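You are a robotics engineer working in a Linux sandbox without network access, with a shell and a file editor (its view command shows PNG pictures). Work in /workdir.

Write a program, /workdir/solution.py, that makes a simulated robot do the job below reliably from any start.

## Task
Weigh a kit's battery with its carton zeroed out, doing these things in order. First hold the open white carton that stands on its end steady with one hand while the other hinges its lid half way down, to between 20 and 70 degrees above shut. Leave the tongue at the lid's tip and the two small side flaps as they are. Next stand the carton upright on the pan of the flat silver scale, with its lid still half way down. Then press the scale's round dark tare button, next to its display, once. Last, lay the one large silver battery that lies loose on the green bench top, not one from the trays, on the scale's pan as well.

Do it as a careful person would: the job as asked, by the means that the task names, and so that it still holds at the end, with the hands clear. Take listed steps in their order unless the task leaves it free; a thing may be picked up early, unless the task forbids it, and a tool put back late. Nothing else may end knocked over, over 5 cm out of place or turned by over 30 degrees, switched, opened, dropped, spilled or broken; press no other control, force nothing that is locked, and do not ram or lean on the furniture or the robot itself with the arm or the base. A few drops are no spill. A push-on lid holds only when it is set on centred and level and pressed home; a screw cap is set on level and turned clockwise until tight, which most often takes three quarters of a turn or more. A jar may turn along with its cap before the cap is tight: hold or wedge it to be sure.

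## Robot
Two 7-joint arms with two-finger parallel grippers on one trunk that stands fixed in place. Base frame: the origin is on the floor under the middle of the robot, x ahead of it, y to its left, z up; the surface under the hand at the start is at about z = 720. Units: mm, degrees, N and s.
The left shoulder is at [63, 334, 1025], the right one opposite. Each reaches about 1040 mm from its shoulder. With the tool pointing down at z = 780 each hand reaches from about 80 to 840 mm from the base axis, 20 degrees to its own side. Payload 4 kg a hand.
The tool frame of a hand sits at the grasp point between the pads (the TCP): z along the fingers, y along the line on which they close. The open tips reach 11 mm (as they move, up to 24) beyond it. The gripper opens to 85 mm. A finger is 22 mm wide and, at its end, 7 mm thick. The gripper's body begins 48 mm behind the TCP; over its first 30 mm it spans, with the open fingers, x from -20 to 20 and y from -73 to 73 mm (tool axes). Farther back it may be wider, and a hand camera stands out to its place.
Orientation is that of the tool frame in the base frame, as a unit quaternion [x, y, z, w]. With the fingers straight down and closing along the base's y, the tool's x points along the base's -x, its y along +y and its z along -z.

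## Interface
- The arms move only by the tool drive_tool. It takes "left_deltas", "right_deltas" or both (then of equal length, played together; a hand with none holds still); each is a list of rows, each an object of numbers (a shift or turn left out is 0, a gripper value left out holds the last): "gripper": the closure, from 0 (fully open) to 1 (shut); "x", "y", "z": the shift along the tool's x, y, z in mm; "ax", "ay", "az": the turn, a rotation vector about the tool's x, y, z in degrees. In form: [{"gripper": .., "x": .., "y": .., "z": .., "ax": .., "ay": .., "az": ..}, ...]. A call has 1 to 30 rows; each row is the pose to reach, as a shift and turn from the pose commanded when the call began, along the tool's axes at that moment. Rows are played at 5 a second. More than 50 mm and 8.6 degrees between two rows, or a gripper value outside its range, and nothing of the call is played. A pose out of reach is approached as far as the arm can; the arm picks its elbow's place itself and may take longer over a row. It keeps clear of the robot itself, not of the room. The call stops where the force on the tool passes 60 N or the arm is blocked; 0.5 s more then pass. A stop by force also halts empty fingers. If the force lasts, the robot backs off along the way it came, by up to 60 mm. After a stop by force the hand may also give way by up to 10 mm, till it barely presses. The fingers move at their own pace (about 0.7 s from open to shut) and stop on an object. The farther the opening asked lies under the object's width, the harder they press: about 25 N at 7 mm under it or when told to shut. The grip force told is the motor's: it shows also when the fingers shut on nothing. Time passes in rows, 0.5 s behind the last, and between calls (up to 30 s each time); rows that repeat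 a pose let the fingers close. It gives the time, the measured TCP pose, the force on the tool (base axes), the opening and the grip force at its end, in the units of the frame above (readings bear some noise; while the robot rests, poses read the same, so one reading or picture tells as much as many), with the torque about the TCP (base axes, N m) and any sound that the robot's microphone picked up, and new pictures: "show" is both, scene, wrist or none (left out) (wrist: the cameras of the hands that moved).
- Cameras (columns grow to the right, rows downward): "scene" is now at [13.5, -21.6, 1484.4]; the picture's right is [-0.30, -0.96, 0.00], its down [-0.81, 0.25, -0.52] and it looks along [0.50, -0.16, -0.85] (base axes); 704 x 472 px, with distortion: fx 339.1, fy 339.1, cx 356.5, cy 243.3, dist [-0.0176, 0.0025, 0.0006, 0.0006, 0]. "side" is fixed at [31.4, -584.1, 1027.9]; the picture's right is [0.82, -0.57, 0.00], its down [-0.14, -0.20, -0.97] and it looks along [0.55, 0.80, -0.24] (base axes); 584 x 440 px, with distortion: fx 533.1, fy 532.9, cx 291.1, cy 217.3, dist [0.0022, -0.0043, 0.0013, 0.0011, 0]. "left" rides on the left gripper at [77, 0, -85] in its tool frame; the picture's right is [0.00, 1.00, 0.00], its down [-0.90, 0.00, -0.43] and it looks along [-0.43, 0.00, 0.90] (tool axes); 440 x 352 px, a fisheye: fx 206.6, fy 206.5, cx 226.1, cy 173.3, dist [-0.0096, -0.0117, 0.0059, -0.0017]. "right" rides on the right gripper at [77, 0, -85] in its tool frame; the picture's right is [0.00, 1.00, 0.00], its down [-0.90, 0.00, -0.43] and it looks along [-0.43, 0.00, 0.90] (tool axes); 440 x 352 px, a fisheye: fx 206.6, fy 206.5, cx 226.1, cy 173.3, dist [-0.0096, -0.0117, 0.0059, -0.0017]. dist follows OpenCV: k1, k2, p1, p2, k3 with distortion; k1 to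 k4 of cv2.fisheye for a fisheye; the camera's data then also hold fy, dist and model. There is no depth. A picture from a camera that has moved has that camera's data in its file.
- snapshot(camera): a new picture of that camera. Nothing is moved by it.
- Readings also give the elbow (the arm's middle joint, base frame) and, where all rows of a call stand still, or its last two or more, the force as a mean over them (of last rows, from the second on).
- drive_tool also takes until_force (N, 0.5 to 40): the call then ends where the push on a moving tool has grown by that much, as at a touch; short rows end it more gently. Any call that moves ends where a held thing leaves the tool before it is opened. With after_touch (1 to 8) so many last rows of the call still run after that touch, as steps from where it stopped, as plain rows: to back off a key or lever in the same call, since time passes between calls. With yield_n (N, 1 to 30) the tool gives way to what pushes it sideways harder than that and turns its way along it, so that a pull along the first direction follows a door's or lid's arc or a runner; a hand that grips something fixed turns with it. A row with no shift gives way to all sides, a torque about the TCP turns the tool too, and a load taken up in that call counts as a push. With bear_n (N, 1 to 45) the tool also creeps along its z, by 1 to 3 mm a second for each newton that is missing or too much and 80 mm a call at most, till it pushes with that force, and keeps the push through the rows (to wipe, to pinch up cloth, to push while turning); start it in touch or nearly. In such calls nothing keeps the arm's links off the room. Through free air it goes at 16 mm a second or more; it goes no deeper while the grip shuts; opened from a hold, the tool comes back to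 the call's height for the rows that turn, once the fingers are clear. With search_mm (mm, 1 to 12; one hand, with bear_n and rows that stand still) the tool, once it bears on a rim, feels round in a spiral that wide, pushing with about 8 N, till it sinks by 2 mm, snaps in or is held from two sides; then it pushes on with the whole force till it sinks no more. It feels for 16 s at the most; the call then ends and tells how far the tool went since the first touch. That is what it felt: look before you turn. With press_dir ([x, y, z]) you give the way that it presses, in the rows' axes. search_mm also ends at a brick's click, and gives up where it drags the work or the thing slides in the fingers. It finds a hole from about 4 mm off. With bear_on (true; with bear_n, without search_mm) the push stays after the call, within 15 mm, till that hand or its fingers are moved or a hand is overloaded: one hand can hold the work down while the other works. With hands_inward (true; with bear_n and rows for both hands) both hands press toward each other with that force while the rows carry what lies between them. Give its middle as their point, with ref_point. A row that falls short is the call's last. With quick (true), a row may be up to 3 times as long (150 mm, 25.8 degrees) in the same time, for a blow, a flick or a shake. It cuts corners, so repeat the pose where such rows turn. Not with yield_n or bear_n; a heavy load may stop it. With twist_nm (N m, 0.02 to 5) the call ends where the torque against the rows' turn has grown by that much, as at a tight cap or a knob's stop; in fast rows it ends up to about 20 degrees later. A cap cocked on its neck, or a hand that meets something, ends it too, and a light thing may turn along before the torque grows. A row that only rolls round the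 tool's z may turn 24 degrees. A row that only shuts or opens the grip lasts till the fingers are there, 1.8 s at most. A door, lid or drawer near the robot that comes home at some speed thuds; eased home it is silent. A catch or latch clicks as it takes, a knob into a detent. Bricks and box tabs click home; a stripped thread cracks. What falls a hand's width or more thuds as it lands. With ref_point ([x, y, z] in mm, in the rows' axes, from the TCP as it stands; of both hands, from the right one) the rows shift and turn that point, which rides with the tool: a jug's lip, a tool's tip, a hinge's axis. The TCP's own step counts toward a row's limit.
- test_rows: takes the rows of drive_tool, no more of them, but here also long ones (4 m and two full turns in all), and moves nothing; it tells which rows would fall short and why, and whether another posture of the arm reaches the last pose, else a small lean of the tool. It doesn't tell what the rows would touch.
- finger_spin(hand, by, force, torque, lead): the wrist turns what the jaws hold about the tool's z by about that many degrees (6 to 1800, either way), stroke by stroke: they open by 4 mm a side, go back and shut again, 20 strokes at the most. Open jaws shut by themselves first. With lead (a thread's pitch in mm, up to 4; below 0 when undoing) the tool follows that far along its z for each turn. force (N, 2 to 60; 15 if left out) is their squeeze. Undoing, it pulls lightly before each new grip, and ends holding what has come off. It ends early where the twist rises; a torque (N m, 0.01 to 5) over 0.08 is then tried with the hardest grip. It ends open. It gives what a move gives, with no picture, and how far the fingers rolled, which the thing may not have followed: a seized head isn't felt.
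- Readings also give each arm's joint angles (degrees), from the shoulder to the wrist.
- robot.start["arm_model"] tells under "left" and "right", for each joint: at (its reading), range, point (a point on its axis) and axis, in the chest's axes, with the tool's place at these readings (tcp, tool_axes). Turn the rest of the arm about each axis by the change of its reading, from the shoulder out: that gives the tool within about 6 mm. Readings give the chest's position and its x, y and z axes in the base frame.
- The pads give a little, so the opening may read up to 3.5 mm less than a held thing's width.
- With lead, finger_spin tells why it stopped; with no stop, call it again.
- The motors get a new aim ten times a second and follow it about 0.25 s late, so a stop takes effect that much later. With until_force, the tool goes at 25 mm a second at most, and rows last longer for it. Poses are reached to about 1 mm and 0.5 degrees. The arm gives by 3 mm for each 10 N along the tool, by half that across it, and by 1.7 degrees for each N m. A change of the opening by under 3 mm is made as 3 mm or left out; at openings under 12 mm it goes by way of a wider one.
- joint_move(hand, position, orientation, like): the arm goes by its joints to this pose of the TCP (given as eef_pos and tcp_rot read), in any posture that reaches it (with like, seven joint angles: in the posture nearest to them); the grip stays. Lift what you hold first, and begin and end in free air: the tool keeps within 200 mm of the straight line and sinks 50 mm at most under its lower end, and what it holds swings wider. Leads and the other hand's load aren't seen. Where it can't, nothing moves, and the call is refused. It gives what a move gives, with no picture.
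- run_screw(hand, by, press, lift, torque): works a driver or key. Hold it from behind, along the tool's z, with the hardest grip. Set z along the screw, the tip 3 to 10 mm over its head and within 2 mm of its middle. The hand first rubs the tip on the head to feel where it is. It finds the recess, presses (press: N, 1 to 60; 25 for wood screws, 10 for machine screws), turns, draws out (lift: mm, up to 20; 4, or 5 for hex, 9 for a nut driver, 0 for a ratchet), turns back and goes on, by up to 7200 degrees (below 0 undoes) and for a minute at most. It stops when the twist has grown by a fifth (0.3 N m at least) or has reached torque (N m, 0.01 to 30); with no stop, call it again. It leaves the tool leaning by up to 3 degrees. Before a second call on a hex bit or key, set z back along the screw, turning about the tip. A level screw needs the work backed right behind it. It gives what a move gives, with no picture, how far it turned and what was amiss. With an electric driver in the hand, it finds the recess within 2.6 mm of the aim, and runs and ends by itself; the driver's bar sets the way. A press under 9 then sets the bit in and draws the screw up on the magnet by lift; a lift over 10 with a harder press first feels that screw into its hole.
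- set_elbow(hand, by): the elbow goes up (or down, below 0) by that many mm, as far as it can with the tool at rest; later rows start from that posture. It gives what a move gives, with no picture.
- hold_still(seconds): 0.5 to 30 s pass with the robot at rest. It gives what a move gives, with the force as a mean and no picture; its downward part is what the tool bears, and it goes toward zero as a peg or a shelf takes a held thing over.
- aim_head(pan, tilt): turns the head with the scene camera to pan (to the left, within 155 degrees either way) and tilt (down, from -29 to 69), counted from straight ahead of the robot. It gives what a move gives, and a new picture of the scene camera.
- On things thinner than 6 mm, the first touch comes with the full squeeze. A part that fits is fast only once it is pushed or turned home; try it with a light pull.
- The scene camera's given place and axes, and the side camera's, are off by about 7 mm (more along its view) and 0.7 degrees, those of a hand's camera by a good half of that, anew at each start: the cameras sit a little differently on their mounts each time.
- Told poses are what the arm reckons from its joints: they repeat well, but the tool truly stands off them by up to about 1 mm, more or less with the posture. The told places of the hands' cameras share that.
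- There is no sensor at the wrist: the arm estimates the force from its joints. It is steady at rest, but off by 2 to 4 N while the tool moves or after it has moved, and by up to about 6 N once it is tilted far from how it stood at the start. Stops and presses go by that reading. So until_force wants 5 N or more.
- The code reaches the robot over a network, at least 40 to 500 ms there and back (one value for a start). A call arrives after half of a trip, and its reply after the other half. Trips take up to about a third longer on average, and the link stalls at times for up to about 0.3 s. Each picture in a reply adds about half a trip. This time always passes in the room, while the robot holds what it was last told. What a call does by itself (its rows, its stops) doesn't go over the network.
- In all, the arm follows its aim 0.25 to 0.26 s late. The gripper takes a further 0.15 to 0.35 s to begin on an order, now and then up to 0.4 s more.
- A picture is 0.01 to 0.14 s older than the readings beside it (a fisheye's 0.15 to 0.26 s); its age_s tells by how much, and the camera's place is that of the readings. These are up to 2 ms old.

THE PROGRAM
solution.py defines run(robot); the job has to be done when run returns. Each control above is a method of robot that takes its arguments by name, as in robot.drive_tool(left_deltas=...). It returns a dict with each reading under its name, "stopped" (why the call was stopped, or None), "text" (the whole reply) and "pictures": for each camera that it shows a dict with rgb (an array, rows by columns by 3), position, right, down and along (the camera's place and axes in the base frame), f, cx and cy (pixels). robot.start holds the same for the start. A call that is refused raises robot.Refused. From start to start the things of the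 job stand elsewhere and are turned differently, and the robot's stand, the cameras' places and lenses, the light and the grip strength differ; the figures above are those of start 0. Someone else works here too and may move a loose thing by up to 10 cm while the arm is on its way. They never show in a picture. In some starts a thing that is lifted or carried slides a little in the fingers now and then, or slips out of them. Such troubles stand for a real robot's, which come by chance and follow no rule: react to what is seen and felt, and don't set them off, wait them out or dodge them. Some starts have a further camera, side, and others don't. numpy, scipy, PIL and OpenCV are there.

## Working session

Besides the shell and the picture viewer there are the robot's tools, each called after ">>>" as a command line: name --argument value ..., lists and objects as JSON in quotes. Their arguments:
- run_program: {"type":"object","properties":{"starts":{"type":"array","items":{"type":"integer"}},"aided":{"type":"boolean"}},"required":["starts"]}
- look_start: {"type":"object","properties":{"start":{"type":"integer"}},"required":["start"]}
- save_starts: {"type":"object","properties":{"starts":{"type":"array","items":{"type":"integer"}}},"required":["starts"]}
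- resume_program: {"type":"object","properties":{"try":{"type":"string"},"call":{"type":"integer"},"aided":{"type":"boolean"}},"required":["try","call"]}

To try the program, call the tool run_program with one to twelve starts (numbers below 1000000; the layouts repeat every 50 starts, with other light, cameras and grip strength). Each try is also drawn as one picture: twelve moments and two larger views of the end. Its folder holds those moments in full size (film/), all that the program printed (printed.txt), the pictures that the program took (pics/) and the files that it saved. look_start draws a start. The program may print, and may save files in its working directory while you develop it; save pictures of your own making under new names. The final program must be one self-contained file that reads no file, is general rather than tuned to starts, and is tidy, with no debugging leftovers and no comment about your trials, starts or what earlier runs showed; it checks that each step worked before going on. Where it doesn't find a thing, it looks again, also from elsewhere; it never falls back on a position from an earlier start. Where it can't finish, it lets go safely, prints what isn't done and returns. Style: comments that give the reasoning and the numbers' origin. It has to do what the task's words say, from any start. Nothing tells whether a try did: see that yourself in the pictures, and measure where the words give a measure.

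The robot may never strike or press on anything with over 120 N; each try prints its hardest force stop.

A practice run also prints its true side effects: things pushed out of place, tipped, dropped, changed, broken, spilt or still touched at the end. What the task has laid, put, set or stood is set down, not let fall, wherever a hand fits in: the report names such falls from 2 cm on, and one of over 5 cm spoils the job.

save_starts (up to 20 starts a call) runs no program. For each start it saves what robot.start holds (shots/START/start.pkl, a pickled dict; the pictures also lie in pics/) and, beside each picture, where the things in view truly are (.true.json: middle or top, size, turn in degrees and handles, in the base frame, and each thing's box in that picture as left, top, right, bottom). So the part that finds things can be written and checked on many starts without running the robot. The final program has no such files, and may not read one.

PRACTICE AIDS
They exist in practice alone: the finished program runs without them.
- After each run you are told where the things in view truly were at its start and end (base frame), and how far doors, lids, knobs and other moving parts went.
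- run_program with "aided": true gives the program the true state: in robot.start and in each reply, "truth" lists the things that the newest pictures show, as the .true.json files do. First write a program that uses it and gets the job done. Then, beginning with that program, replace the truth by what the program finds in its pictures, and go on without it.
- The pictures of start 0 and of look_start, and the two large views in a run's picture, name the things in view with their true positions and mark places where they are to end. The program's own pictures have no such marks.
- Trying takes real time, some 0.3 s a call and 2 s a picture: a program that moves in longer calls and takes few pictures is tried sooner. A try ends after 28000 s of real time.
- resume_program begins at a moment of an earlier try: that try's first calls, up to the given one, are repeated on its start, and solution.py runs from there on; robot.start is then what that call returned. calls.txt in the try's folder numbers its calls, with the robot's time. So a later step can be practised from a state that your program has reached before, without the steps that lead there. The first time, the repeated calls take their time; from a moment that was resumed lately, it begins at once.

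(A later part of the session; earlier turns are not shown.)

```bash
cd /workdir && cat src/e_plan.py
```

```text
# --------------------------------------------------------------------------- planning

SQUEEZE = 5.0            # asked for under a thing's width: half of the 25 N that 7 mm give
CELL_OPENING = 52.0
HOLD_HEIGHT = 50.0       # half way up: the fingers stay under the lid and over the scale
LID_GOAL = 45.0          # the middle of 20 to 70
LID_SPRING = 6.0         # the crease springs back by about this much
LID_DONE = 60.0          # 70, less 4 for the measure and 6 for creeping back up


def carton_balls(carton):
    """Balls that cover the standing carton with its lid half way down."""
    centres = [(x, 0, z) for x in (-20, 0, 20) for z in (14, 38, 62, 86, 108)]
    return np.column_stack([carton.world(centres), np.full(len(centres), 18.0)])


def clutter_cost(field, balls, poses):
    steps = in_steps(poses, 20.0, 10.0)
    room = Clutter.room(field, np.array([placed(balls, pose) for pose in steps])).min()
    return min(120.0, 0.4 * float(shortfall(room, 25.0, -5.0)))


class Hold(NamedTuple):
    """A way to hold the carton: the fingers' heading from its own x, and their pitch.

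    From a narrow side (0 or 180) the fingers close on the broad faces; from the front
    (90) on the narrow ones. Either way the top stays free and in the hand camera's view.
    """
    hand: str
    side: float
    pitch: float

    @property
    def width(self):
        return CARTON_W if self.side == 90 else CARTON_D

    @property
    def opening(self):
        return min(FULL_OPENING, self.width + 40.0)

    def poses(self, carton):
        """Above, before and at the carton."""
        azimuth = carton.yaw + self.side
        # The pads reach about 19 mm to each side of the TCP and are to lie on the card.
        short = 2.0 if self.side == 90 else 13.0
        hold = Pose(carton.p - heading(azimuth) * short + UP * HOLD_HEIGHT, aimed(azimuth, self.pitch))
        above = Pose(hold.p - heading(azimuth) * 52.0, aimed(azimuth, 60.0)).at_height(SWING_Z)
        return [above, hold.backed(75.0), hold]


# The shut fingertips in the tool frame: the corners of their end, and those of the knee
# at which they have grown to full thickness.
FINGERTIPS = np.array([(x, side * y, z) for x in (-11, 11) for side in (-1, 1)
                       for y, z in ((7.0, TIP), (12.5, TIP - 6.5))])


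def push_pose(carton, far, lid, lean, slant):
    """The shut fingers against the back of the lid when it stands at that angle.

    far points away from the holding hand. The fingers lean back as the open lid does,
    so that they pass under the tongue, and right themselves as it goes down; slant tips
    them away from the holding hand.
    """
    along, back = carton.R[:, 0], carton.R[:, 1]
    hinge = carton.world([0, CARTON_D / 2, CARTON_H])

    def ray(angle):
        return -back * cos(angle) + UP * sin(angle)

    finger = np.clip(lid + 8.0, 90.0, lean)
    R = tool_axes(-ray(finger) * cos(slant) - far * sin(slant), far)
    corners = FINGERTIPS @ R.T
    depth = corners @ ray(lid + 90)
    touch = np.average(corners, axis=0, weights=np.exp(-(depth - depth.min()) / 6))
    # The foremost corner lies in the lid's plane, 14 mm up its 20 and at most 8 mm off
    # its middle: clear of the rim, the tongue and the flaps.
    return Pose(hinge - ray(lid + 90) * depth.min() + ray(lid) * (14.0 - touch @ ray(lid))
                + along * (8.0 * far - touch).dot(along), R)


def push_poses(carton, far, lid_now, lid_goal, lean, slant):
    """The way in from above, the arc of the push, and the way out again."""
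    def behind(lid):
        return push_pose(carton, far, lid, lean, slant).shifted(
            12.0 * (carton.R[:, 1] * sin(lid) + UP * cos(lid)))

    start = behind(lid_now)
    way_in = [start.backed(60.0).at_height(SWING_Z), start.backed(60.0), start]
    count = max(2, math.ceil((lid_now - lid_goal) / 8))
    arc = [push_pose(carton, far, lid, lean, slant) for lid in np.linspace(lid_now, lid_goal, count)]
    clear = behind(lid_goal).shifted(carton.R[:, 1] * 15.0)
    return way_in, arc, [behind(lid_goal), clear, clear.shifted(far * 40.0).at_height(SWING_Z)]


def plan_push(body, hand, carton, far, others, lid_now):
    """The best (route, lean, slant) for the hand that pushes the lid."""
    best = (NO_ROUTE, 126.0, 0.0)
    # Less lean is easier on the arm, but lets the fingers brush the tongue.
    for lean, slant, dislike in ((126.0, 0.0, 0), (126.0, 12.0, 3), (108.0, 0.0, 30), (108.0, 12.0, 33)):
        if best[0].cost < dislike:
            break
        way_in, arc, way_back = push_poses(carton, far, lid_now, LID_GOAL - LID_SPRING, lean, slant)
        route = plan_route(body.arms[hand], way_in + arc[::3] + way_back, body.angles(hand), others, 0.0)
        if route.cost + dislike < best[0].cost:
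            best = (route._replace(cost=route.cost + dislike), lean, slant)
    return best


def plan_holds(body, carton, lid, field):
    """Holds that leave the other hand a way to the lid, if it is still open: [(cost, hold, route)]."""
    plans = []
    for hold in (Hold(h, s, p) for h in HANDS for s in (0, 180, 90) for p in (24.0, 34.0)):
        poses = hold.poses(carton)
        route = body.plan_alone(hold.hand, poses, hold.opening)
        if route.cost > 120:
            continue
        # From the front the open fingers have half the room, so that hold comes second.
        cost = route.cost + clutter_cost(field, hand_balls(hold.opening), poses) + 12 * (hold.side == 90)
        if lid > LID_DONE:
            holder = body.arms[hold.hand].balls(route.trail[-1], poses[-1], hold.width)
            cost += plan_push(body, other(hold.hand), carton, heading(carton.yaw + hold.side), holder, lid)[0].cost
        plans.append((cost, hold, route))
    return sorted((plan for plan in plans if plan[0] < 250), key=lambda plan: plan[0])


def carrying(pose, thing, goal):
    """What becomes of a pose that rides with a thing when that is brought to the goal."""
    return goal.holding(pose.within(thing))


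def in_tool(balls, pose):
    return np.column_stack([pose.local(balls[:, :3]), balls[:, 3]])


# Loads are carried low, so that one that slips falls less than 4 cm and the carton lands
# between the fingers. The battery's slides are harder to see, so it gets more room.
CARTON_CARRY_Z, CELL_CARRY_Z = PAN_Z + 10.0, PAN_Z + 15.0


def footprint(length, width):
    """Points along a rectangle's long sides, too close for a corner of the scale to get between."""
    return np.array([(x, y, 0) for x in np.linspace(-length / 2, length / 2, 5) for y in (-width / 2, width / 2)])


CARTON_FOOT, CELL_BODY = footprint(CARTON_W, CARTON_D), footprint(CELL_L, CELL_W)
CELL_FOOT = np.vstack([CELL_BODY, (CELL_L / 2 + CELL_LEAD, 0, 0)])


def doorsteps(scale):
    """Points on the bench before the display, from which a load comes on beside the button."""
    return [scale.world([-SCALE_L / 2 - 70, y, 0]) for y in (10, 55)]


def button_cost(scale, stops, half_length):
    """For carrying a load over the button, which it might press if it fell."""
    line = np.array([stop.world([(x * half_length, 0, 0) for x in (-1, 0, 1)]) for stop in in_steps(stops, 10.0, 10.0)])
    return 0.4 * float(shortfall(np.linalg.norm(scale.local(line)[..., :2] - BUTTON_AT, axis=-1).min(), 40.0, 10.0))


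def plan_stand(body, hold, carton, scale, field):
    """The held carton's way to the pan, as its own poses; the last one is over its goal."""
    here = body.pose(hold.hand)
    load = np.vstack([hand_balls(hold.width), in_tool(carton_balls(carton), here)])
    # Straight there, or by way of a point before the scale, to keep off its neighbours.
    vias = [None] + (doorsteps(scale) if off_scale(scale, carton.p) > 0 else [])
    best = (math.inf,)
    for turn in sorted(range(-135, 136, 15), key=abs):
        if best[0] < 0.06 * abs(turn):
            break
        # Toward the corner farthest from the button, 15 mm inside the pan's edge: that
        # leaves room for the hand at the button and for the battery.
        half = spot([0, 0, 0], carton.yaw + turn - scale.yaw).world(CARTON_FOOT).max(axis=0)[:2]
        goal = spot(scale.world([*(PAN_MIDDLE + PAN_HALF - half - 15.0), SCALE_H]), carton.yaw + turn)
        down = carrying(here, carton, goal)
        for via in vias:
            stops = [spot(carton.p, carton.yaw)] + ([] if via is None else [spot(via, carton.yaw + turn / 2)]) + [goal]
            stops = [stop.at_height(CARTON_CARRY_Z) for stop in stops]
            way = [carrying(here, carton, stop) for stop in stops]
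            cost = (0.06 * abs(turn) + (via is not None) + clutter_cost(field, load, way)
                    + 0.3 * button_cost(scale, stops, CARTON_W / 2 - 10))
            if cost < best[0]:
                way += [down, *way_out(body.arms[hold.hand], down)]
                cost += body.plan(hold.hand, way, hold.width, keep_posture=True).cost
            if cost < best[0]:
                best = (cost, stops)
    if best[0] > 200:
        raise Trouble("the holding hand has no way to the pan")
    return best[1]


def legs(stops, scale):
    """The carton's way cut into legs, after each of which the hand camera checks the hold.

    The scale slides on the bench under less force than the arm can feel, so a carton that
    has sunk in the fingers would shove it along: near its rim the legs are a third as long.
    """
    steps = in_steps(stops, 13.0, 4.0)
    cut, leg = [], []
    for step in steps:
        leg.append(step)
        near_rim = off_scale(scale, step.world(CARTON_FOOT)).min() < 15 and off_scale(scale, step.p) > -10
        if near_rim or len(leg) == 3 or step is steps[0] or step is steps[-1]:
            cut, leg = cut + [leg], []
    return cut


def press_pose(scale, side):
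    """The shut fingertips on the button's top, the camera toward this side of the scale."""
    return Pose(scale.world([*BUTTON_AT, SCALE_H + BUTTON_RISE + TIP]), downward(scale.yaw + side))


def plan_press(body, scale, carton):
    """Ways to the tare button: [(cost, hand, side, route)], best first."""
    plans = []
    for hand in HANDS:
        # From the display's end the camera sees both the button and the display.
        for side in (180.0, 150.0, 210.0):
            press = press_pose(scale, side)
            route = body.plan_alone(hand, [over(body.arms[hand], press), press.shifted(UP * 45), press], 0.0)
            room = gap(placed(hand_balls(0.0), press), carton_balls(carton))
            plans.append((route.cost + shortfall(room, 25.0, 0.0) + 0.1 * abs(side - 180), hand, side, route))
    return sorted((plan for plan in plans if plan[0] < 150), key=lambda plan: plan[0])


FLIPS = (0.0, 180.0)     # the hand's camera is over the battery's lead, or over its plain end


def cell_grasp(cell, flip):
    """Fingers down across the battery's body, their tips 1.5 mm over what it lies on."""
    return Pose(cell.p + UP * (TIP + 1.0), downward(cell.yaw + flip))


def cell_balls(cell):
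    centres = [(x, 0, 15) for x in (-18, 0, 18, CELL_L / 2 + CELL_LEAD - 12)]
    return np.column_stack([cell.world(centres), np.full(len(centres), 16.0)])


def cell_goals(scale, carton, flip):
    """For each heading, the place on the pan with most room: [(cost, pose)], best first."""
    shifts = np.array([(x, y, 0) for x in range(-56, 57, 7) for y in range(-56, 57, 7)]) @ scale.R.T
    goals = []
    for yaw in YAWS:
        middle = spot(scale.world([*PAN_MIDDLE, SCALE_H]), scale.yaw + yaw)
        balls = np.vstack([placed(hand_balls(CELL_OPENING), cell_grasp(middle, flip)), cell_balls(middle)])
        room = gap(balls + np.pad(shifts, ((0, 0), (0, 1)))[:, None], carton_balls(carton))
        cost = shortfall(inside_pan(scale, middle.world(CELL_FOOT) + shifts[:, None]), 20.0, 0.0) + shortfall(room, 28.0, 3.0)
        goals.append((cost.min(), middle.shifted(shifts[np.argmin(cost)])))
    return sorted(goals, key=lambda goal: goal[0])


def detour(field, start, end):
    """The point by way of which the battery gets from start to end with most room."""
    vias = np.array([(x, y, BENCH_Z) for x in range(200, 720, 20) for y in range(-300, 400, 20)], float)
    # One ball stands for the battery with its lead, whichever way it is turned.
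    way = np.concatenate([rod(np.broadcast_to(start, vias.shape), vias, 60.0, 12),
                          rod(vias, np.broadcast_to(end, vias.shape), 60.0, 12)], axis=1)
    way[..., 2] = CELL_CARRY_Z
    lengths = np.column_stack([np.linalg.norm(vias - start, axis=1), np.linalg.norm(vias - end, axis=1)])
    tight = np.maximum(0, 20.0 - Clutter.room(field, way)) ** 2
    cost = lengths.sum(axis=1) + (tight * np.repeat(lengths, 12, axis=1) / 12).sum(axis=1) / 100
    return vias[np.argmin(cost)]


def open_bench(scale, field):
    """The place with most room on that part of the bench which both hands reach."""
    places = np.array([(x, y, BENCH_Z + 10, 0) for x in range(280, 421, 20) for y in range(-60, 121, 20)], float)
    return np.array([*places[np.argmax(hand_room(scale, field, places)), :2], BENCH_Z])


def lies_on_scale(cell, scale):
    """With its middle nearer to the rim than its place is known, it may just as well lean on it."""
    return off_scale(scale, cell.p) < -8


def hand_room(scale, field, balls):
    """How far balls surely stay from all things, the scale included; the map may be 10 mm too hopeful."""
    beside, above = off_scale(scale, balls[..., :3]), balls[..., 2] - PAN_Z
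    from_scale = np.hypot(np.maximum(beside, 0), np.maximum(above, 0)) + np.minimum(np.maximum(beside, above), 0)
    return np.minimum(Clutter.room(field, balls) - 10.0, from_scale - balls[..., 3])


def has_room(cell, flip, scale, field):
    """Whether the open hand fits down over the battery."""
    hand = placed(hand_balls(CELL_OPENING), cell_grasp(cell, flip))
    return lies_on_scale(cell, scale) or hand_room(scale, field, hand).min() > 0


def cell_ways(cell, scale, carton, field, flip):
    """Ways of the battery to the pan, as its own poses: [(cost, stops)]."""
    goals = cell_goals(scale, carton, flip)[:6]
    if off_scale(scale, cell.p) < 0:
        return [(cost, [cell, goal]) for cost, goal in goals]
    ways = []
    for doorstep in doorsteps(scale):
        via = detour(field, cell.p, doorstep)
        share = np.linalg.norm(via - cell.p) / (np.linalg.norm(via - cell.p) + np.linalg.norm(doorstep - via))
        # It is turned over the open bench, and goes on to the scale as it is to lie.
        ways += [(cost, [cell, spot(via, cell.yaw + share * wrap(goal.yaw - cell.yaw)), spot(doorstep, goal.yaw), goal])
                 for cost, goal in goals]
    return ways


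def plan_cell(body, cell, scale, carton, field):
    """Ways to move the battery, [(cost, hand, flip, stops, route)], best first.

    They end on the pan, or, if no hand reaches both it and the battery, on the open bench.
    """
    plans = []
    for relay in (False, True):
        for flip in (flip for flip in FLIPS if has_room(cell, flip, scale, field)):
            grasp = cell_grasp(cell, flip)
            load = np.vstack([hand_balls(CELL_W), in_tool(cell_balls(cell), grasp)])
            ways = ([(0.0, [cell, spot(open_bench(scale, field), cell.yaw)])] if relay
                    else cell_ways(cell, scale, carton, field, flip))
            best = dict.fromkeys(HANDS, (math.inf,))
            for cost, stops in ways:
                stops = [stop.at_height(CELL_CARRY_Z) for stop in stops]
                way = [cell_grasp(stop, flip) for stop in stops]
                passing = np.array([placed(load, pose) for pose in in_steps(way, 20.0, 10.0)])
                cost += (0.04 * abs(wrap(stops[-1].yaw - cell.yaw)) + button_cost(scale, stops, CELL_L / 2)
                         + shortfall(gap(passing, carton_balls(carton)).min(), 20.0, 0.0)
                         + clutter_cost(field, hand_balls(CELL_OPENING), [grasp, grasp.shifted(UP * 60)])
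                         + clutter_cost(field, hand_balls(CELL_W), way))
                for hand in (hand for hand in HANDS if cost < best[hand][0]):
                    arm = body.arms[hand]
                    route = body.plan_alone(hand, [over(arm, grasp), grasp.backed(60.0), grasp, *way,
                                                   *way_out(arm, way[-1])], CELL_OPENING)
                    if route.cost < 100 and cost + route.cost < best[hand][0]:
                        best[hand] = (cost + route.cost, hand, flip, stops, route)
            plans += [plan for plan in best.values() if plan[0] < 300]
        if plans:
            break
    return sorted(plans, key=lambda plan: plan[0])


class Pinch(NamedTuple):
    """A hold on that part of the battery which is turned away from a neighbour.

    side is the heading of that part from the battery's own x. The wrist leans that way,
    and that way the battery is drawn out.
    """
    side: float
    width: float
    offset: float
    lean: float

    @property
    def opening(self):
        return self.width + 23.0

    def poses(self, cell):
        """Above and at the battery, and where it is let go of."""
        out, R = heading(cell.yaw + self.side), aimed(cell.yaw + self.side, 90.0 + self.lean)
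        # The fingers swing on links 57 mm long, so the wider they stand the shorter they reach.
        reach = TIP - 57.0 + math.sqrt(57.0 ** 2 - (self.width / 2 - 6.0) ** 2)
        at = Pose(cell.p + out * self.offset - R[:, 2] * reach, R)
        at = at.at_height(BENCH_Z + 1.0 + reach * cos(self.lean) + 11.0 * sin(self.lean))
        # The open hand stands out by 55 mm more than the battery's side does.
        return [at.backed(100.0), at, at.shifted(out * 80.0 + UP)]


# Across one end of it, or from end to end along one side, 3 mm beside the wire.
PINCHES = [Pinch(side, CELL_W, 18.0, 18.0) for side in (0, 180)] + [Pinch(side, CELL_L, 15.5, 8.0) for side in (90, 270)]


def plan_pinch(body, cell, scale, field):
    """Ways to draw the battery off its neighbours: [(cost, hand, pinch, route)], best first."""
    plans = []
    for pinch in PINCHES:
        poses = pinch.poses(cell)
        # The map is too coarse to tell what fits, but it does tell which is the least tight.
        room = hand_room(scale, field, np.array([placed(hand_balls(pinch.opening), pose) for pose in poses]))
        cost = np.sum(np.maximum(0.0, 15.0 - room) ** 2) / 20
        routes = {hand: body.plan_alone(hand, [over(arm, poses[0]), *poses, *way_out(arm, poses[-1])], pinch.opening)
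                  for hand, arm in body.arms.items()}
        hand = min(routes, key=lambda hand: routes[hand].cost)
        if routes[hand].cost < 100:
            plans.append((cost + routes[hand].cost, hand, pinch, routes[hand]))
    return sorted(plans, key=lambda plan: plan[0])


def plan_sweep(body, cell, scale):
    """Ways to push a battery that leans on the scale off its rim: [(cost, hand, route)], best first."""
    middle = scale.local(cell.p)[:2]
    axis = np.argmax(np.abs(middle) - (SCALE_L / 2, SCALE_W / 2))
    out = scale.R[:, axis] * np.sign(middle[axis])
    # Its part over the rim stands 9 mm higher than the scale. The shut fingers go through
    # there, 2 mm higher than the button, and lean outward to keep the wrist off the carton.
    corners = cell.world(CELL_BODY)
    high = np.average(corners, axis=0, weights=np.exp(-off_scale(scale, corners) / 8))
    rim = high - out * off_scale(scale, high)
    R = tool_axes(-UP * cos(15.0) - out * sin(15.0), out)
    tips = Pose(rim - R[:, 2] * TIP, R).at_height(PAN_Z + BUTTON_RISE + 2 - (FINGERTIPS @ R.T)[:, 2].min())
    start, end = tips.shifted(out * (off_scale(scale, cell.world(CELL_FOOT)).min() - 30.0)), tips.shifted(out * 25.0)
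    routes = {hand: body.plan_alone(hand, [over(arm, start.backed(60.0)), start.backed(60.0), start, end], 0.0)
              for hand, arm in body.arms.items()}
    return sorted(((route.cost, hand, route) for hand, route in routes.items() if route.cost < 100), key=lambda plan: plan[0])
```

```bash
cd /workdir && cat src/f_job.py
```

```text
# --------------------------------------------------------------------------- the job

class Load:
    """A thing in the fingers, which the hand's camera keeps an eye on."""

    def __init__(self, body, hand, shape, foot, thing, release):
        self.body, self.hand, self.shape, self.foot = body, hand, shape, foot
        self.origin, self.width, self.release = thing, body.opening(hand), release
        # Later pictures are compared with how it looks now, which takes out the camera's error.
        seen = match(shape, thing, [body.look(hand)])
        self.score = seen.score
        self.first_seen = self.last_seen = seen.pose.within(body.pose(hand))
        self.truly = thing.within(seen.pose)

    def pose(self):
        return self.body.pose(self.hand).holding(self.last_seen).holding(self.truly)

    def tool_for(self, goal):
        return carrying(self.body.pose(self.hand), self.pose(), goal)

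    def is_gone(self):
        """Empty fingers close by the squeeze that was asked for."""
        return self.body.opening(self.hand) < self.width - SQUEEZE / 2

    def has_slid(self, scale):
        """Look at it; between the pads it can only sink and rock."""
        tool, view = self.body.pose(self.hand), self.body.look(self.hand)
        first, last = tool.holding(self.first_seen), tool.holding(self.last_seen)

        def near(pose, spread):
            return fit(self.shape, pose, [view], spread, shifts=UP[None], axis=tool.R[:, 1], pivot=tool.p)

        # It cannot sink through what is under it. Little having happened is the likelier
        # case, so a pose farther off has to fit clearly better.
        floor = resting(scale, first).p[2] - 6
        seen = near(last, 1.5)
        others = [near(first.at_height(z), 4.0) for z in np.arange(first.p[2], floor, -9.0)]
        best = max((found for found in others if found.pose.p[2] > floor), key=lambda found: found.score, default=seen)
        seen = best if best.score > seen.score + 0.12 else seen
        self.score = seen.score
        # Half of its room over the pan, which is twice what the fit wavers by.
        limit = 9.0 if self.shape is CELL else 5.0
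        if np.linalg.norm(seen.pose.world(self.foot) - last.world(self.foot), axis=1).max() < limit:
            return False
        self.last_seen = seen.pose.within(tool)
        return True

    def resting_place(self, scale):
        """Where it is; but from the scale's rim or button, back toward where it was taken."""
        now = self.pose()
        for place in in_steps([spot(now.p, now.yaw), spot(self.origin.p, now.yaw)], 5.0, 5.0):
            foot = place.world(self.foot)
            if inside_pan(scale, foot) > 0 or off_scale(scale, foot).min() > 12:
                break
        return resting(scale, place)


def display_picture(view, scale):
    """The display as seen from straight above, without its mean brightness."""
    x, y = np.meshgrid(np.arange(-10, 10.1, 0.5), np.arange(-27, 27.1, 0.5))
    grey = view.sample(view.grey, scale.world(np.stack([x, y, 0 * x], axis=-1) + (*DISPLAY_AT, SCALE_H)))
    return grey - np.median(grey)


def has_moved(pose, before):
    """Whether two poses differ by more than twice the error of one that was found from afar."""
    return np.linalg.norm(pose.p - before.p) > 15 or abs(wrap(pose.yaw - before.yaw)) > 20


class Job:
    """The steps. Each looks afresh at what it needs, so after a trouble it can be run again."""

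    def __init__(self, robot):
        self.body = Body(robot)
        self.scale = self.carton = self.cell = self.clutter = None
        self.lid = LID_OPEN
        self.hold = self.load = None
        self.troubles = 0        # in the step at hand
        self.cramped = 0         # how often the hand met something where the battery now lies
        self.tared = False

    # ---- looking

    def get_ready(self):
        for hand in HANDS:
            self.body.grip(hand, FULL_OPENING)
            self.body.mount[hand] += mount_error(self.body.look(hand), self.body.pose(hand))
        self.body.call("aim_head", pan=0, tilt=60)

    def look_round(self, with_cell=False):
        """Find the things with all three cameras, from one pair of lookouts after another."""
        for turn in range(len(LOOKOUTS)):
            # After repeated trouble the first pair may be what misleads, so begin with another.
            for hand, pose in LOOKOUTS[(turn + self.troubles // 2) % len(LOOKOUTS)].items():
                self.body.send(hand, pose)
            views = [self.body.look(camera) for camera in CAMERAS]
            error = head_error(views[2], views[:2])
            views[2].place += error
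            scale = find_scale(views, self.scale)
            carton = scale and find_carton(views, scale, self.carton, self.lid)
            cell = carton and (find_cell(views, scale, self.cell) if with_cell else self.cell)
            if carton and (cell or not with_cell):
                self.scale, self.carton, self.cell, self.clutter = scale, carton, cell, Clutter(views)
                self.body.mount["scene"] += error
                return
        raise Trouble(("the battery" if carton else "the standing carton" if scale else "the scale")
                      + " is not to be seen")

    def carton_field(self):
        """Distances to all but the carton and the scale, each with the air that it hides from the cameras."""
        return self.clutter.without((self.carton, 75, 55, math.inf), (self.scale, 130, 105, math.inf))

    def cell_field(self):
        """Likewise for the battery, which hides little air: what is higher beside it is a neighbour."""
        return self.clutter.without((self.cell, 85, 45, 60), (self.scale, 130, 105, math.inf))

    def still_there(self, name, shape, pose, view):
        """The thing's exact pose from close by; someone may have moved it meanwhile."""
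        found = fit(shape, pose, [view], 4.0).pose
        least = NEAR_MATCH if pose.p[2] < PAN_Z else PAN_MATCH
        if has_moved(found, pose) or match(shape, found, [view]).score < least:
            raise Trouble(f"{name} is not where it was")
        return found

    def see_carton(self, hand):
        self.carton = self.still_there("the carton", carton_shape(self.lid), self.carton, self.body.look(hand))

    def see_cell(self, hand):
        self.cell = self.still_there("the battery", CELL, self.cell, self.body.look(hand))

    def scale_has_moved(self):
        """With the carton and an arm over it less of it shows, so a new place has to fit far better."""
        views = [self.body.look(camera, carton_balls(self.carton)) for camera in CAMERAS]
        found = find_scale(views, self.scale)
        moved = (found is not None and has_moved(found, self.scale)
                 and match(SCALE, found, views).score > match(SCALE, self.scale, views).score + 0.15)
        self.scale = found if moved else self.scale
        return moved

    # ---- moving

    def begin(self, hand, route, opening):
        """Park the other hand and swing to a route's start; False if the robot finds no way."""
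        self.body.send(other(hand), PARK[other(hand)])
        self.body.grip(hand, opening)
        try:
            self.body.enter(hand, route)
        except Refusal:
            return False
        return True

    def set_down(self, goal):
        """Lower the load on to this pose until it is felt to stand, and open the fingers."""
        hand, low = self.load.hand, self.load.tool_for(goal)
        self.body.drive(hand, [low.shifted(UP * max(8.0, self.load.pose().p[2] - goal.p[2]))], 8.0, 3.0, until_force=10)
        # Short rows keep the push near 10 N, though the stop comes 0.25 s late. They go on
        # for more than the scale's height, so that nothing is let go of in the air. The force
        # reading may jump as the arm sets off, so a touch that comes early is tried once more.
        for _ in range(2):
            self.body.drive(hand, [low.shifted(-UP * 22)], 1.5, 2.0, until_force=5)
            if self.body.pose(hand).p[2] < low.p[2] + 4:
                break
        self.body.grip(hand, self.load.release)
        self.load = None

    def unload(self):
        """Be rid of the load, and note where it is to be looked for."""
        load = self.load
        place = resting(self.scale, load.pose()) if load.is_gone() else load.resting_place(self.scale)
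        if load.shape is CELL:
            self.cell = place
        else:
            self.carton = place
        if load.is_gone():
            self.load = None
        else:
            self.set_down(place)

    def let_go(self):
        """Set down what is held, and take both hands up and out to their sides."""
        # The higher hand goes first: it may be in the lower one's way.
        for hand in sorted(HANDS, key=lambda hand: -self.body.pose(hand).p[2]):
            if self.load and self.load.hand == hand:
                self.unload()
            self.body.send(hand, PARK[hand])
        self.hold = None

    # ---- the carton

    def take_carton(self):
        self.look_round()
        plans = plan_holds(self.body, self.carton, self.lid, self.carton_field())
        # After repeated trouble, try the next hold in line.
        skip = min(self.troubles // 2, len(plans) - 1)
        hold = next((hold for _, hold, route in plans[skip:] if self.begin(hold.hand, route, hold.opening)), None)
        if hold is None:
            raise Trouble("no hand has a way to the carton")
        # Look before each stretch; at 42 mm the fingertips are about to pass the carton's edge.
        for short, step in ((75.0, 35.0), (42.0, 12.0), (0.0, 12.0)):
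            self.see_carton(hold.hand)
            self.body.move(hold.hand, [hold.poses(self.carton)[-1].backed(short)], step)
        self.close_on_carton(hold)

    def close_on_carton(self, hold):
        self.see_carton(hold.hand)
        width = self.body.grip(hold.hand, hold.width - SQUEEZE)
        # The pads have centred and squared it, and it still stands.
        tool = self.body.pose(hold.hand)
        closing = unit(tool.R[:, 1] * (1, 1, 0))
        azimuth = math.degrees(math.atan2(tool.R[1, 2], tool.R[0, 2]))
        self.carton = spot(self.carton.p - closing * closing.dot(self.carton.p - tool.p), azimuth - hold.side)
        self.hold = hold
        self.note_carton_held()
        # The pads give, so the opening may read up to 3.5 mm under the width.
        if not -3.5 < width - hold.width < 2.5 or self.load.score < NEAR_MATCH:
            self.body.grip(hold.hand, hold.opening)
            self.hold = self.load = None
            raise Trouble(f"the fingers did not close on the carton (opening {width:.0f} mm)")

    def note_carton_held(self):
        self.load = Load(self.body, self.hold.hand, carton_shape(self.lid), CARTON_FOOT, self.carton, self.hold.opening)

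    def fold_lid(self):
        self.take_carton()
        holder, pusher = self.hold.hand, other(self.hold.hand)
        far = heading(self.carton.yaw + self.hold.side)
        self.lid, aim = lid_angle([self.body.look(holder)], self.carton), LID_GOAL - LID_SPRING
        for _ in range(3):
            if self.lid <= LID_DONE:
                break
            route, lean, slant = plan_push(self.body, pusher, self.carton, far, self.body.balls(holder), self.lid)
            if route.cost > 200:
                raise Trouble("the free hand has no way to the lid")
            way_in, arc, way_back = push_poses(self.carton, far, self.lid, aim, lean, slant)
            self.body.grip(pusher, 0.0)
            self.body.enter(pusher, route)
            self.body.move(pusher, way_in[1:2], 25.0)
            # The lid gives under less than the arm can feel: 12 N mean that something else was met.
            met = (self.body.drive(pusher, way_in[2:], 12.0, until_force=12)
                   or self.body.drive(pusher, arc, 3.0, 3.0, until_force=12))
            self.body.move(pusher, [self.body.pose(pusher).backed(60.0), way_in[0]] if met else way_back, 25.0)
            self.lid = lid_angle([self.body.look(holder)], self.carton)
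            # A lid that stayed higher than aimed at is given that much more, within reason.
            aim = max(aim - 0.8 * (self.lid - LID_GOAL), 24.0)
        self.body.send(pusher, PARK[pusher])
        self.check_lid()
        self.note_carton_held()

    def carry_carton(self, stops):
        """Carry it along, leg by leg; False as soon as it has slid in the fingers."""
        for leg in legs(stops, self.scale):
            self.body.move(self.hold.hand, [self.load.tool_for(step) for step in leg], 14.0, 4.5)
            slid = self.load.has_slid(self.scale)
            self.carton = self.load.pose()
            if self.load.is_gone() or self.load.score < FAR_MATCH:
                raise Trouble("the carton is no longer seen in the fingers")
            if slid:
                return False
        return True

    def regrip_carton(self):
        """Stand the carton down, and take it at the right height again."""
        self.unload()
        self.see_carton(self.hold.hand)
        self.body.move(self.hold.hand, [self.hold.poses(self.carton)[-1]], 10.0, 4.0)
        self.close_on_carton(self.hold)

    def stand_carton(self):
        if self.load is None:
            self.fold_lid()
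        hand, field = self.hold.hand, self.carton_field()
        for _ in range(10):
            stops = plan_stand(self.body, self.hold, self.carton, self.scale, field)
            if self.carry_carton(stops) and not self.scale_has_moved():
                break
            # After a small slide it goes on as it now hangs; after a long one the fingers are too near the lid.
            if self.body.pose(hand).p[2] - self.carton.p[2] > HOLD_HEIGHT + 15:
                self.regrip_carton()
        else:
            raise Trouble("the carton keeps sliding in the fingers")
        self.carton = stops[-1].at_height(PAN_Z)
        self.set_down(self.carton)
        self.hold = None
        self.body.move(hand, [self.body.pose(hand).backed(70.0)], 15.0)
        self.see_carton(hand)
        self.lid = lid_angle([self.body.look(hand)], self.carton)
        self.body.rise(hand, 0.0)
        self.look_round()
        self.check_carton()

    def check_carton(self):
        # Poses found from afar are good to some 8 mm, and it was stood 15 mm inside.
        if inside_pan(self.scale, self.carton.world(CARTON_FOOT)) < -3:
            raise Trouble("the carton does not stand on the pan")
        self.check_lid()

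    def check_lid(self):
        # The task's 20 to 70, less the measure's error at the end toward which the lid creeps.
        if not 20 <= self.lid <= 66:
            raise Trouble(f"the lid stands at {self.lid:.0f} degrees")

    # ---- the button

    def tare(self):
        if self.tared:
            return
        if self.troubles:
            self.look_round()
            self.check_carton()
        plans = plan_press(self.body, self.scale, self.carton)
        hand, side = next(((hand, side) for _, hand, side, route in plans if self.begin(hand, route, 0.0)), (None, 0))
        if hand is None:
            raise Trouble("no hand has a way to the tare button")
        self.scale = self.still_there("the scale", SCALE, self.scale, self.body.look(hand))
        hover = press_pose(self.scale, side).shifted(UP * 45)
        self.body.move(hand, [hover])
        before = self.body.look(hand)
        self.scale = self.still_there("the scale", SCALE, self.scale, before)
        if button_shows([before], self.scale) < 0.25:
            raise Trouble("the tare button is not under the fingers")
        press = press_pose(self.scale, side)
        self.body.move(hand, [press.shifted(UP * 8)], 15.0)
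        # Its 2 mm of travel and the arm's give at 7 N take less than these 10 mm. The way
        # back is part of the same call, so that the key is not held down.
        rows = self.body.rows(hand, [press.shifted(-UP * depth) for depth in range(-6, 11, 2)]) + [{"z": -6}, {"z": -14}]
        reply = self.body.call("drive_tool", **{hand + "_deltas": rows}, until_force=7, after_touch=2)
        self.tared = "click" in str(reply.get("heard"))
        self.body.move(hand, [hover], 15.0)
        # A second press is made only if there was no click and the figures are as they were.
        change = np.abs(display_picture(self.body.look(hand), self.scale) - display_picture(before, self.scale))
        self.tared = self.tared or np.mean(change > 0.3) > 0.02
        self.body.rise(hand)
        if not self.tared:
            raise Trouble("the button did not click and the display did not change")

    # ---- the battery

    def reach_cell(self, hand, grasp):
        """Bring the open fingers down beside the battery; grasp gives their pose for its own."""
        # Look before each stretch. At 100 mm the fingertips are about to dip between the
        # neighbours, and at 16 mm they are just over the battery's top.
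        self.see_cell(hand)
        self.body.move(hand, [grasp(self.cell).backed(100.0)])
        self.see_cell(hand)
        for short in (16.0, 16.0, 0.0):
            pose = grasp(self.cell).backed(short)
            self.body.drive(hand, [pose], 5.0, until_force=8)
            self.see_cell(hand)
            if self.body.pose(hand).p[2] > pose.p[2] + 3:
                self.cramped += 1
                raise Trouble("the hand met something beside the battery")

    def sweep_rim(self):
        plans = plan_sweep(self.body, self.cell, self.scale)
        hand, route = next(((hand, route) for _, hand, route in plans if self.begin(hand, route, 0.0)), (None, None))
        if hand is None:
            raise Trouble("no hand has a way to the battery")
        self.body.move(hand, route.poses[1:2])
        self.body.drive(hand, route.poses[2:], 4.0, until_force=6)
        self.body.rise(hand)

    def draw_cell_out(self):
        """Pinch the battery where there is room for the hand, and draw it off its neighbours."""
        plans = plan_pinch(self.body, self.cell, self.scale, self.cell_field())
        # After the hand has met something twice, try the next pinch in line.
        plans = plans[min(self.cramped // 2, len(plans) - 1):]
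        plan = next((plan for plan in plans if self.begin(plan[1], plan[3], plan[2].opening)), None)
        if plan is None:
            raise Trouble("no hand has a way to the battery")
        _, hand, pinch, _ = plan
        self.reach_cell(hand, lambda cell: pinch.poses(cell)[1])
        self.body.grip(hand, pinch.width - SQUEEZE)
        self.body.drive(hand, [pinch.poses(self.cell)[2]], 5.0, exact=False, until_force=10)
        self.body.grip(hand, pinch.opening)
        self.body.rise(hand)
        self.cramped = 0

    def move_cell(self):
        plans = plan_cell(self.body, self.cell, self.scale, self.carton, self.cell_field())
        plan = next((plan for plan in plans if self.begin(plan[1], plan[4], CELL_OPENING)), None)
        if plan is None:
            raise Trouble("no hand has a way to the battery")
        _, hand, flip, stops, _ = plan
        self.take_cell(hand, flip)
        for stop in stops:
            stopped = self.body.drive(hand, [self.load.tool_for(stop)], 18.0, 5.0)
            if self.load.is_gone():
                raise Trouble("the battery slipped out of the fingers")
            if stopped:
                raise Trouble(f"the {hand} hand was stopped: {stopped}")
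            # The fingers have only its 9 mm to hold by, so after a slide it is taken anew.
            if self.load.has_slid(self.scale) and stop is not stops[-1]:
                raise Trouble("the battery has slid in the fingers")
        self.cell = resting(self.scale, stops[-1])
        self.set_down(self.cell)
        self.body.move(hand, [self.body.pose(hand).backed(70.0)], 15.0)
        self.see_cell(hand)
        self.body.rise(hand, 0.0)

    def take_cell(self, hand, flip):
        # Should it have fallen near the button, the fingers stay over that.
        near_button = np.linalg.norm(self.scale.local(self.cell.p) - (*BUTTON_AT, SCALE_H)) < 45
        self.reach_cell(hand, lambda cell: cell_grasp(cell, flip).backed(BUTTON_RISE * near_button))
        width = self.body.grip(hand, CELL_W - SQUEEZE)
        if not -3.5 < width - CELL_W < 2.5:
            self.body.grip(hand, CELL_OPENING)
            raise Trouble(f"the fingers did not close on the battery (opening {width:.0f} mm)")
        # The pads have centred and squared it; along its length it lies where it was seen.
        tool = self.body.pose(hand)
        along = tool.R[:, 0]
        held = spot(tool.p + along * along.dot(self.cell.p - tool.p), math.degrees(math.atan2(along[1], along[0])) - flip)
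        self.load = Load(self.body, hand, CELL, CELL_BODY, held.at_height(self.cell.p[2]), CELL_W + 14.0)

    def cell_is_on_pan(self):
        return inside_pan(self.scale, self.cell.world(CELL_BODY)) > 0

    def lay_cell(self):
        self.look_round(with_cell=True)
        # If it slipped out over the rim it may lean on that, and cannot be taken as it lies.
        if off_scale(self.scale, self.cell.world(CELL_BODY)).min() < 6 and not lies_on_scale(self.cell, self.scale):
            self.sweep_rim()
            self.look_round(with_cell=True)
        for _ in range(4):
            if self.cell_is_on_pan():
                return self.check_carton()
            free = not self.cramped and any(has_room(self.cell, flip, self.scale, self.cell_field()) for flip in FLIPS)
            if free or lies_on_scale(self.cell, self.scale):
                self.move_cell()
            else:
                self.draw_cell_out()
            # On the pan it has just been seen from close by, which tells more than a look from afar.
            self.look_round(with_cell=not self.cell_is_on_pan())
        raise Trouble("the battery does not lie on the pan")

    def attempt(self, step, tries):
        """Run a step till it has worked; after a trouble let go and begin it anew."""
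        for self.troubles in range(tries):
            try:
                step()
                return True
            except Trouble as trouble:
                print(f"Trouble: {trouble}.")
            try:
                self.let_go()
            except Trouble as trouble:
                print(f"Trouble in letting go: {trouble}.")
        return False


def run(robot):
    job = Job(robot)
    steps = [("get the hands and cameras ready", job.get_ready, 2),
             ("hinge the carton's lid half way down", job.fold_lid, 6),
             ("stand the carton on the pan", job.stand_carton, 5),
             ("press the tare button", job.tare, 4),
             ("lay the battery on the pan", job.lay_cell, 10)]
    for number, (_, step, tries) in enumerate(steps):
        if not job.attempt(step, tries):
            print("Not done: " + "; ".join(name for name, _, _ in steps[number:]) + ".")
            return
    print(f"Done: the carton stands on the pan with its lid at about {job.lid:.0f} degrees, "
          "the scale is tared and the battery lies on the pan.")
```

```bash
cd /workdir && cat dev/wrap.py dev/brief.py dev/pick.py dev/ed.py; python dev/brief.py 014
```

```text
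# ---- dev instrumentation
import pickle, traceback, builtins
LOG=[]; SHOTS=[]; TRUTH={}; NOW=[0]
def log(*a): LOG.append('%5.0f '%NOW[0]+' '.join(map(str,a)))
def print(*a): log('PRINT',*a); builtins.print(str(a[0])[:150])
def _f(p): return '(%.0f %.0f %.0f y%.0f t%.0f)'%(*p.p,p.yaw,p.tilt) if p is not None else 'None'
def _t(w='CBSL'):
    o=[]
    for k,n in (('bar-marked carton','C'),('large battery','B'),('packing scale','S')):
        if k in TRUTH and n in w:
            t=TRUTH[k]; c=np.array(t['centre'],float)
            if n=='B': c=c-heading(t['yaw'])*16
            o.append('%s(%.0f %.0f %.0f y%.0f t%.0f)'%(n,c[0],c[1],t['foot_top_z'][0],t['yaw']+90*(n=='S'),t['tilt']))
    if 'bar-marked carton lid' in TRUTH and 'L' in w: o.append('lid %.0f'%TRUTH['bar-marked carton lid']['now'])
    return ' '.join(o)
_call=Body.call
def call(self,control,**kw):
    import sys
    try: r=_call(self,control,**kw)
    except Refusal as e: log('REFUSED',e); raise
    NOW[0]=r.get('time_s',NOW[0])
    for t in r.get('truth') or []: TRUTH[t['name']]=t
    if control=='test_rows' and 'every row is in reach' not in r['text']: log('SHORT',r['text'][:200])
    if r.get('stopped') or r.get('heard'): log('   stop',str(r.get('stopped'))[:75],r.get('heard'),*[(h,np.round(r[h+'_eef_pos'][2],1),np.round(r[h+'_ft_force'][2])) for h in HANDS if h+'_deltas' in kw])
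    if control in('drive_tool','joint_move'):
        for h in HANDS:
            tr=true_room(placed(hand_balls(self.opening(h)),self.pose(h))); CLOSE[0]=min(CLOSE[0],(*tr,h,round(NOW[0])))
    if control=='snapshot':
        q=dict(r['pictures'][kw['camera']]); q['rgb']=cv2.imencode('.png',np.asarray(q['rgb']))[1]
        fr=sys._getframe(2)
        SHOTS.append(dict(tag=fr.f_code.co_name,cam=kw['camera'],pic=q,truth=dict(TRUTH),mount={h:m.copy() for h,m in self.mount.items()},t=NOW[0],state={k:v for k,v in self.state.items() if k not in('pictures','truth','text','arm_model')}))
    return r
Body.call=call
def _wrap(name,show):
    f=globals()[name]
    def g(*a,**k):
        r=f(*a,**k); log(name,show(r,*a)); return r
    globals()[name]=g
_wrap('mount_error',lambda r,*a:r.round(1))
for _n,_w in(('find_scale','S'),('find_carton','C'),('find_cell','B')): _wrap(_n,lambda r,*a,w=_w:f'#{len(SHOTS)-1} '+_f(r)+' '+_t(w))
_hs=Load.has_slid
def hs(self,scale):
    ex=self.pose(); r=_hs(self,scale); log('slid' if r else 'held',f'#{len(SHOTS)-1}',_f(self.pose()),'%.2f'%self.score,('exp '+_f(ex)) if r else '',_t('B' if self.shape is CELL else 'CS')); return r
Load.has_slid=hs
_li=Load.__init__
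def li(self,*a):
    _li(self,*a); log('load',f'#{len(SHOTS)-1}',_f(self.pose()),'%.2f'%self.score,'off',self.truly.p.round(1),'%.1f'%self.truly.yaw,_t('B' if self.shape is CELL else 'C'))
Load.__init__=li
_hr=has_room
def has_room(cell,flip,scale,field):
    r=_hr(cell,flip,scale,field); b=placed(hand_balls(CELL_OPENING),cell_grasp(cell,flip)); log('room',flip,r,round(float(Clutter.room(field,b).min())),true_room(b)); return r
OBST=('rubber stamp','clear kit tub','kit tub lid','sealed kit carton','ink pad','parts scoop','tape dispenser')
def true_room(balls):
    best=(999,'')
    for t in TRUTH.values():
        if t.get('size') and len(t['size'])==3 and 'centre' in t and not any(w in t['name'] for w in('bar-marked','large battery','packing scale','lot card')):
            P=spot(t['centre'],t.get('yaw') or 0); d=(np.linalg.norm(np.maximum(np.abs(P.local(balls[...,:3]))-np.array(t['size'])/2,0),axis=-1)-balls[...,3]).min()
            best=min(best,(round(float(d)),t['name']))
    return best
CLOSE=[(999,)]
_wrap('display_picture',lambda r,*a:DISP.append(r) or (round(float(np.mean(np.abs(DISP[-1]-DISP[-2])>0.3)),3) if len(DISP)%2==0 else ''))
DISP=[]
_wrap('plan_pinch',lambda r,*a:[(round(p[0]),p[1],p[2].side,round(p[3].cost)) for p in r])
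_wrap('lid_angle',lambda r,*a:f'#{len(SHOTS)-1} {r} '+_t('L'))
_wrap('plan_holds',lambda r,*a:[(round(p[0]),*p[1],round(p[2].cost)) for p in r[:3]])
_wrap('plan_stand',lambda r,*a:' '.join(map(_f,r)))
_wrap('plan_press',lambda r,*a:[(round(p[0]),p[1],p[2]) for p in r[:2]])
_wrap('plan_cell',lambda r,*a:[(round(p[0]),p[1],p[2],round(p[4].cost)) for p in r]+list(map(_f,r[0][3] if r else [])))
_st=Job.still_there
def st(self,name,shape,pose,view):
    f=fit(shape,pose,[view],4.0); log('still',f'#{len(SHOTS)-1}',name[4:],_f(f.pose),'%.2f was'%match(shape,f.pose,[view]).score,_f(pose),_t(name[4].upper())); return _st(self,name,shape,pose,view)
Job.still_there=st
for _n in('regrip_carton','draw_cell_out','sweep_rim','let_go','set_down'):
    def _mk(n,f):
        def g(self,*a):
            log('>',n,*map(_f,a)); r=f(self,*a); log('<',n); return r
        return g
    setattr(Job,_n,_mk(_n,getattr(Job,_n)))
_run=run
def run(robot):
    try: _run(robot)
    finally:
        log('END',_t(),'closest',CLOSE[0]); pickle.dump(SHOTS,open('shots.pkl','wb')); open('log.txt','w').write('\n'.join(LOG)+'\n')
import sys,glob,re
for d in sorted(glob.glob('/workdir/runs/%s_start*'%sys.argv[1]),key=lambda d:int(d.split('start')[1])):
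    try: L=open(d+'/log.txt').read().split('\n')
    except: print(d,'no log'); continue
    print(d.split('/')[-1], L[-2][:170])
    for l in L:
        if re.search(r'PRINT (Trouble|Not)|REFUSED|SHORT| slid |> (regrip|draw|sweep)|None [CBS]\(',l): print('    ',l[:150])
exec(open('/workdir/dev/load.py').read())
def view2(s,n):
    b=body_of(n); b.state=s['state']; p=dict(s['pic'])
    if s['cam'] in HANDS: p['position']=np.array(p['position'])+b.pose(s['cam']).R@s['mount'][s['cam']]
    return View(p,np.vstack([b.balls(h) for h in HANDS]))
def tool_of(s,h=None):
    h=h or s['cam']; return Pose(np.array(s['state'][h+'_eef_pos'],float),Rotation.from_quat(s['state'][h+'_tcp_rot']).as_matrix())
if __name__=='__main__' and sys.argv[0].endswith('pick.py'):
    ims=[];lab=[]
    for a in sys.argv[3:]:
        r,ks=a.split(':'); run=sorted(glob.glob('runs/'+r))[-1]; S=shots(run)
        for k in ks.split(','):
            ims.append(S[int(k)]['pic']['rgb'][:,:,::-1]); lab.append(r[-3:]+' #'+k)
    mont(ims,'dev/m.png',int(sys.argv[1]),float(sys.argv[2]),labels=lab)
OBST=('rubber stamp','clear kit tub','kit tub lid','sealed kit carton','ink pad','parts scoop','tape dispenser')
def true_room(T,balls):
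    best=(999,'')
    for t in T:
        if t['name'] in OBST and 'size' in t:
            P=spot(t['centre'],t['yaw']); d=(np.linalg.norm(np.maximum(np.abs(P.local(balls[...,:3]))-np.array(t['size'])/2,0),axis=-1)-balls[...,3]).min()
            best=min(best,(round(float(d)),t['name'].split()[-1]))
    return best
def things_of(n):
    out=[]
    for f in glob.glob(f'/workdir/shots/{n%50}/pics/*.true.json'):
        d=json.load(open(f)); out+=d if isinstance(d,list) else d['things']
    return out
def surveys(run):
    n=int(run.split('start')[1]); S=shots(run); out=[]
    for k,s in enumerate(S):
        if s['cam']=='scene' and (s['tag'] in('look_round','<listcomp>') or s['tag'].startswith('survey')) and k>=2 and S[k-2]['cam']=='left':
            if np.linalg.norm(tool_of(s,'left').p-LOOKOUTS[0]['left'].p)>10: continue
            V=[view2(x,n) for x in S[k-2:k+1]]; V[2].place+=head_error(V[2],V[:2]); out.append((k,V,s['truth']))
    return n,out
def sub(f,a,b):
    f='/workdir/'+f; s=open(f).read(); assert s.count(a)==1,(f,a,s.count(a)); open(f,'w').write(s.replace(a,b))
014_start3   274 END C(643 163 738 y-143 t0) B(571 98 738 y91 t0) S(600 130 720 y0 t0) lid 50 closest (18, 'rubber stamp', 'left', 96)
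       160 > draw_cell_out
       185 PRINT Trouble: the battery is not where it was.
014_start9   205 END C(696 218 738 y23 t0) B(629 154 738 y90 t0) S(650 180 720 y0 t0) lid 46 closest (-7, 'rubber stamp', 'right', 33)
014_start13   247 END C(648 156 738 y121 t0) B(589 82 738 y0 t0) S(600 130 720 y0 t0) lid 42 closest (26, 'rubber stamp', 'left', 135)
       150 > draw_cell_out
014_start14   263 END C(648 204 738 y-129 t0) B(585 150 738 y75 t0) S(600 180 720 y0 t0) lid 44 closest (14, 'rubber stamp', 'left', 94)
       156 > draw_cell_out
014_start15   326 END C(650 154 738 y121 t0) B(592 79 738 y1 t0) S(600 130 720 y0 t0) lid 46 closest (27, 'parts scoop', 'left', 312)
       112 slid #24 (606 159 743 y106 t1) 0.66 exp (605 159 748 y106 t0) C(606 160 746 y106 t0) S(600 130 720 y0 t0)
       221 slid #49 (401 121 747 y9 t5) 0.71 exp (399 121 753 y9 t0) B(398 120 750 y9 t0)
       221 PRINT Trouble: the battery has slid in the fingers.
014_start16   359 END C(644 158 738 y-132 t0) B(568 95 738 y90 t0) S(600 130 720 y0 t0) lid 49 closest (19, 'rubber stamp', 'left', 100)
       165 > draw_cell_out
       192 PRINT Trouble: the battery is not where it was.
       257 PRINT Trouble: the battery slipped out of the fingers.
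014_start17   206 END C(705 204 738 y-128 t0) B(650 131 738 y0 t0) S(650 180 720 y0 t0) lid 33 closest (26, 'rubber stamp', 'left', 128)
        85 slid #19 (624 183 744 y-128 t3) 0.67 exp (621 185 748 y-128 t0) C(623 184 745 y-128 t4) S(650 180 720 y0 t0)
       187 slid #47 (644 132 759 y0 t7) 0.53 exp (647 132 753 y0 t0) B(646 132 753 y1 t0)
014_start18   278 END C(639 120 738 y-15 t0) B(576 51 738 y90 t0) S(600 80 720 y0 t0) lid 43 closest (27, 'rubber stamp', 'right', 140)
       153 > draw_cell_out
014_start19   217 END C(746 254 738 y124 t0) B(685 179 738 y-1 t0) S(700 230 720 y0 t0) lid 47 closest (28, 'rubber stamp', 'left', 136)
014_start20   382 END C(659 154 738 y101 t0) B(587 80 738 y0 t0) S(600 130 720 y0 t0) lid 45 closest (27, 'rubber stamp', 'right', 103)
       229 slid #48 (402 143 745 y47 t8) 0.58 exp (400 141 753 y47 t0) B(398 138 753 y47 t0)
       229 PRINT Trouble: the battery has slid in the fingers.
       264 > draw_cell_out
       292 PRINT Trouble: the battery is not where it was.
```

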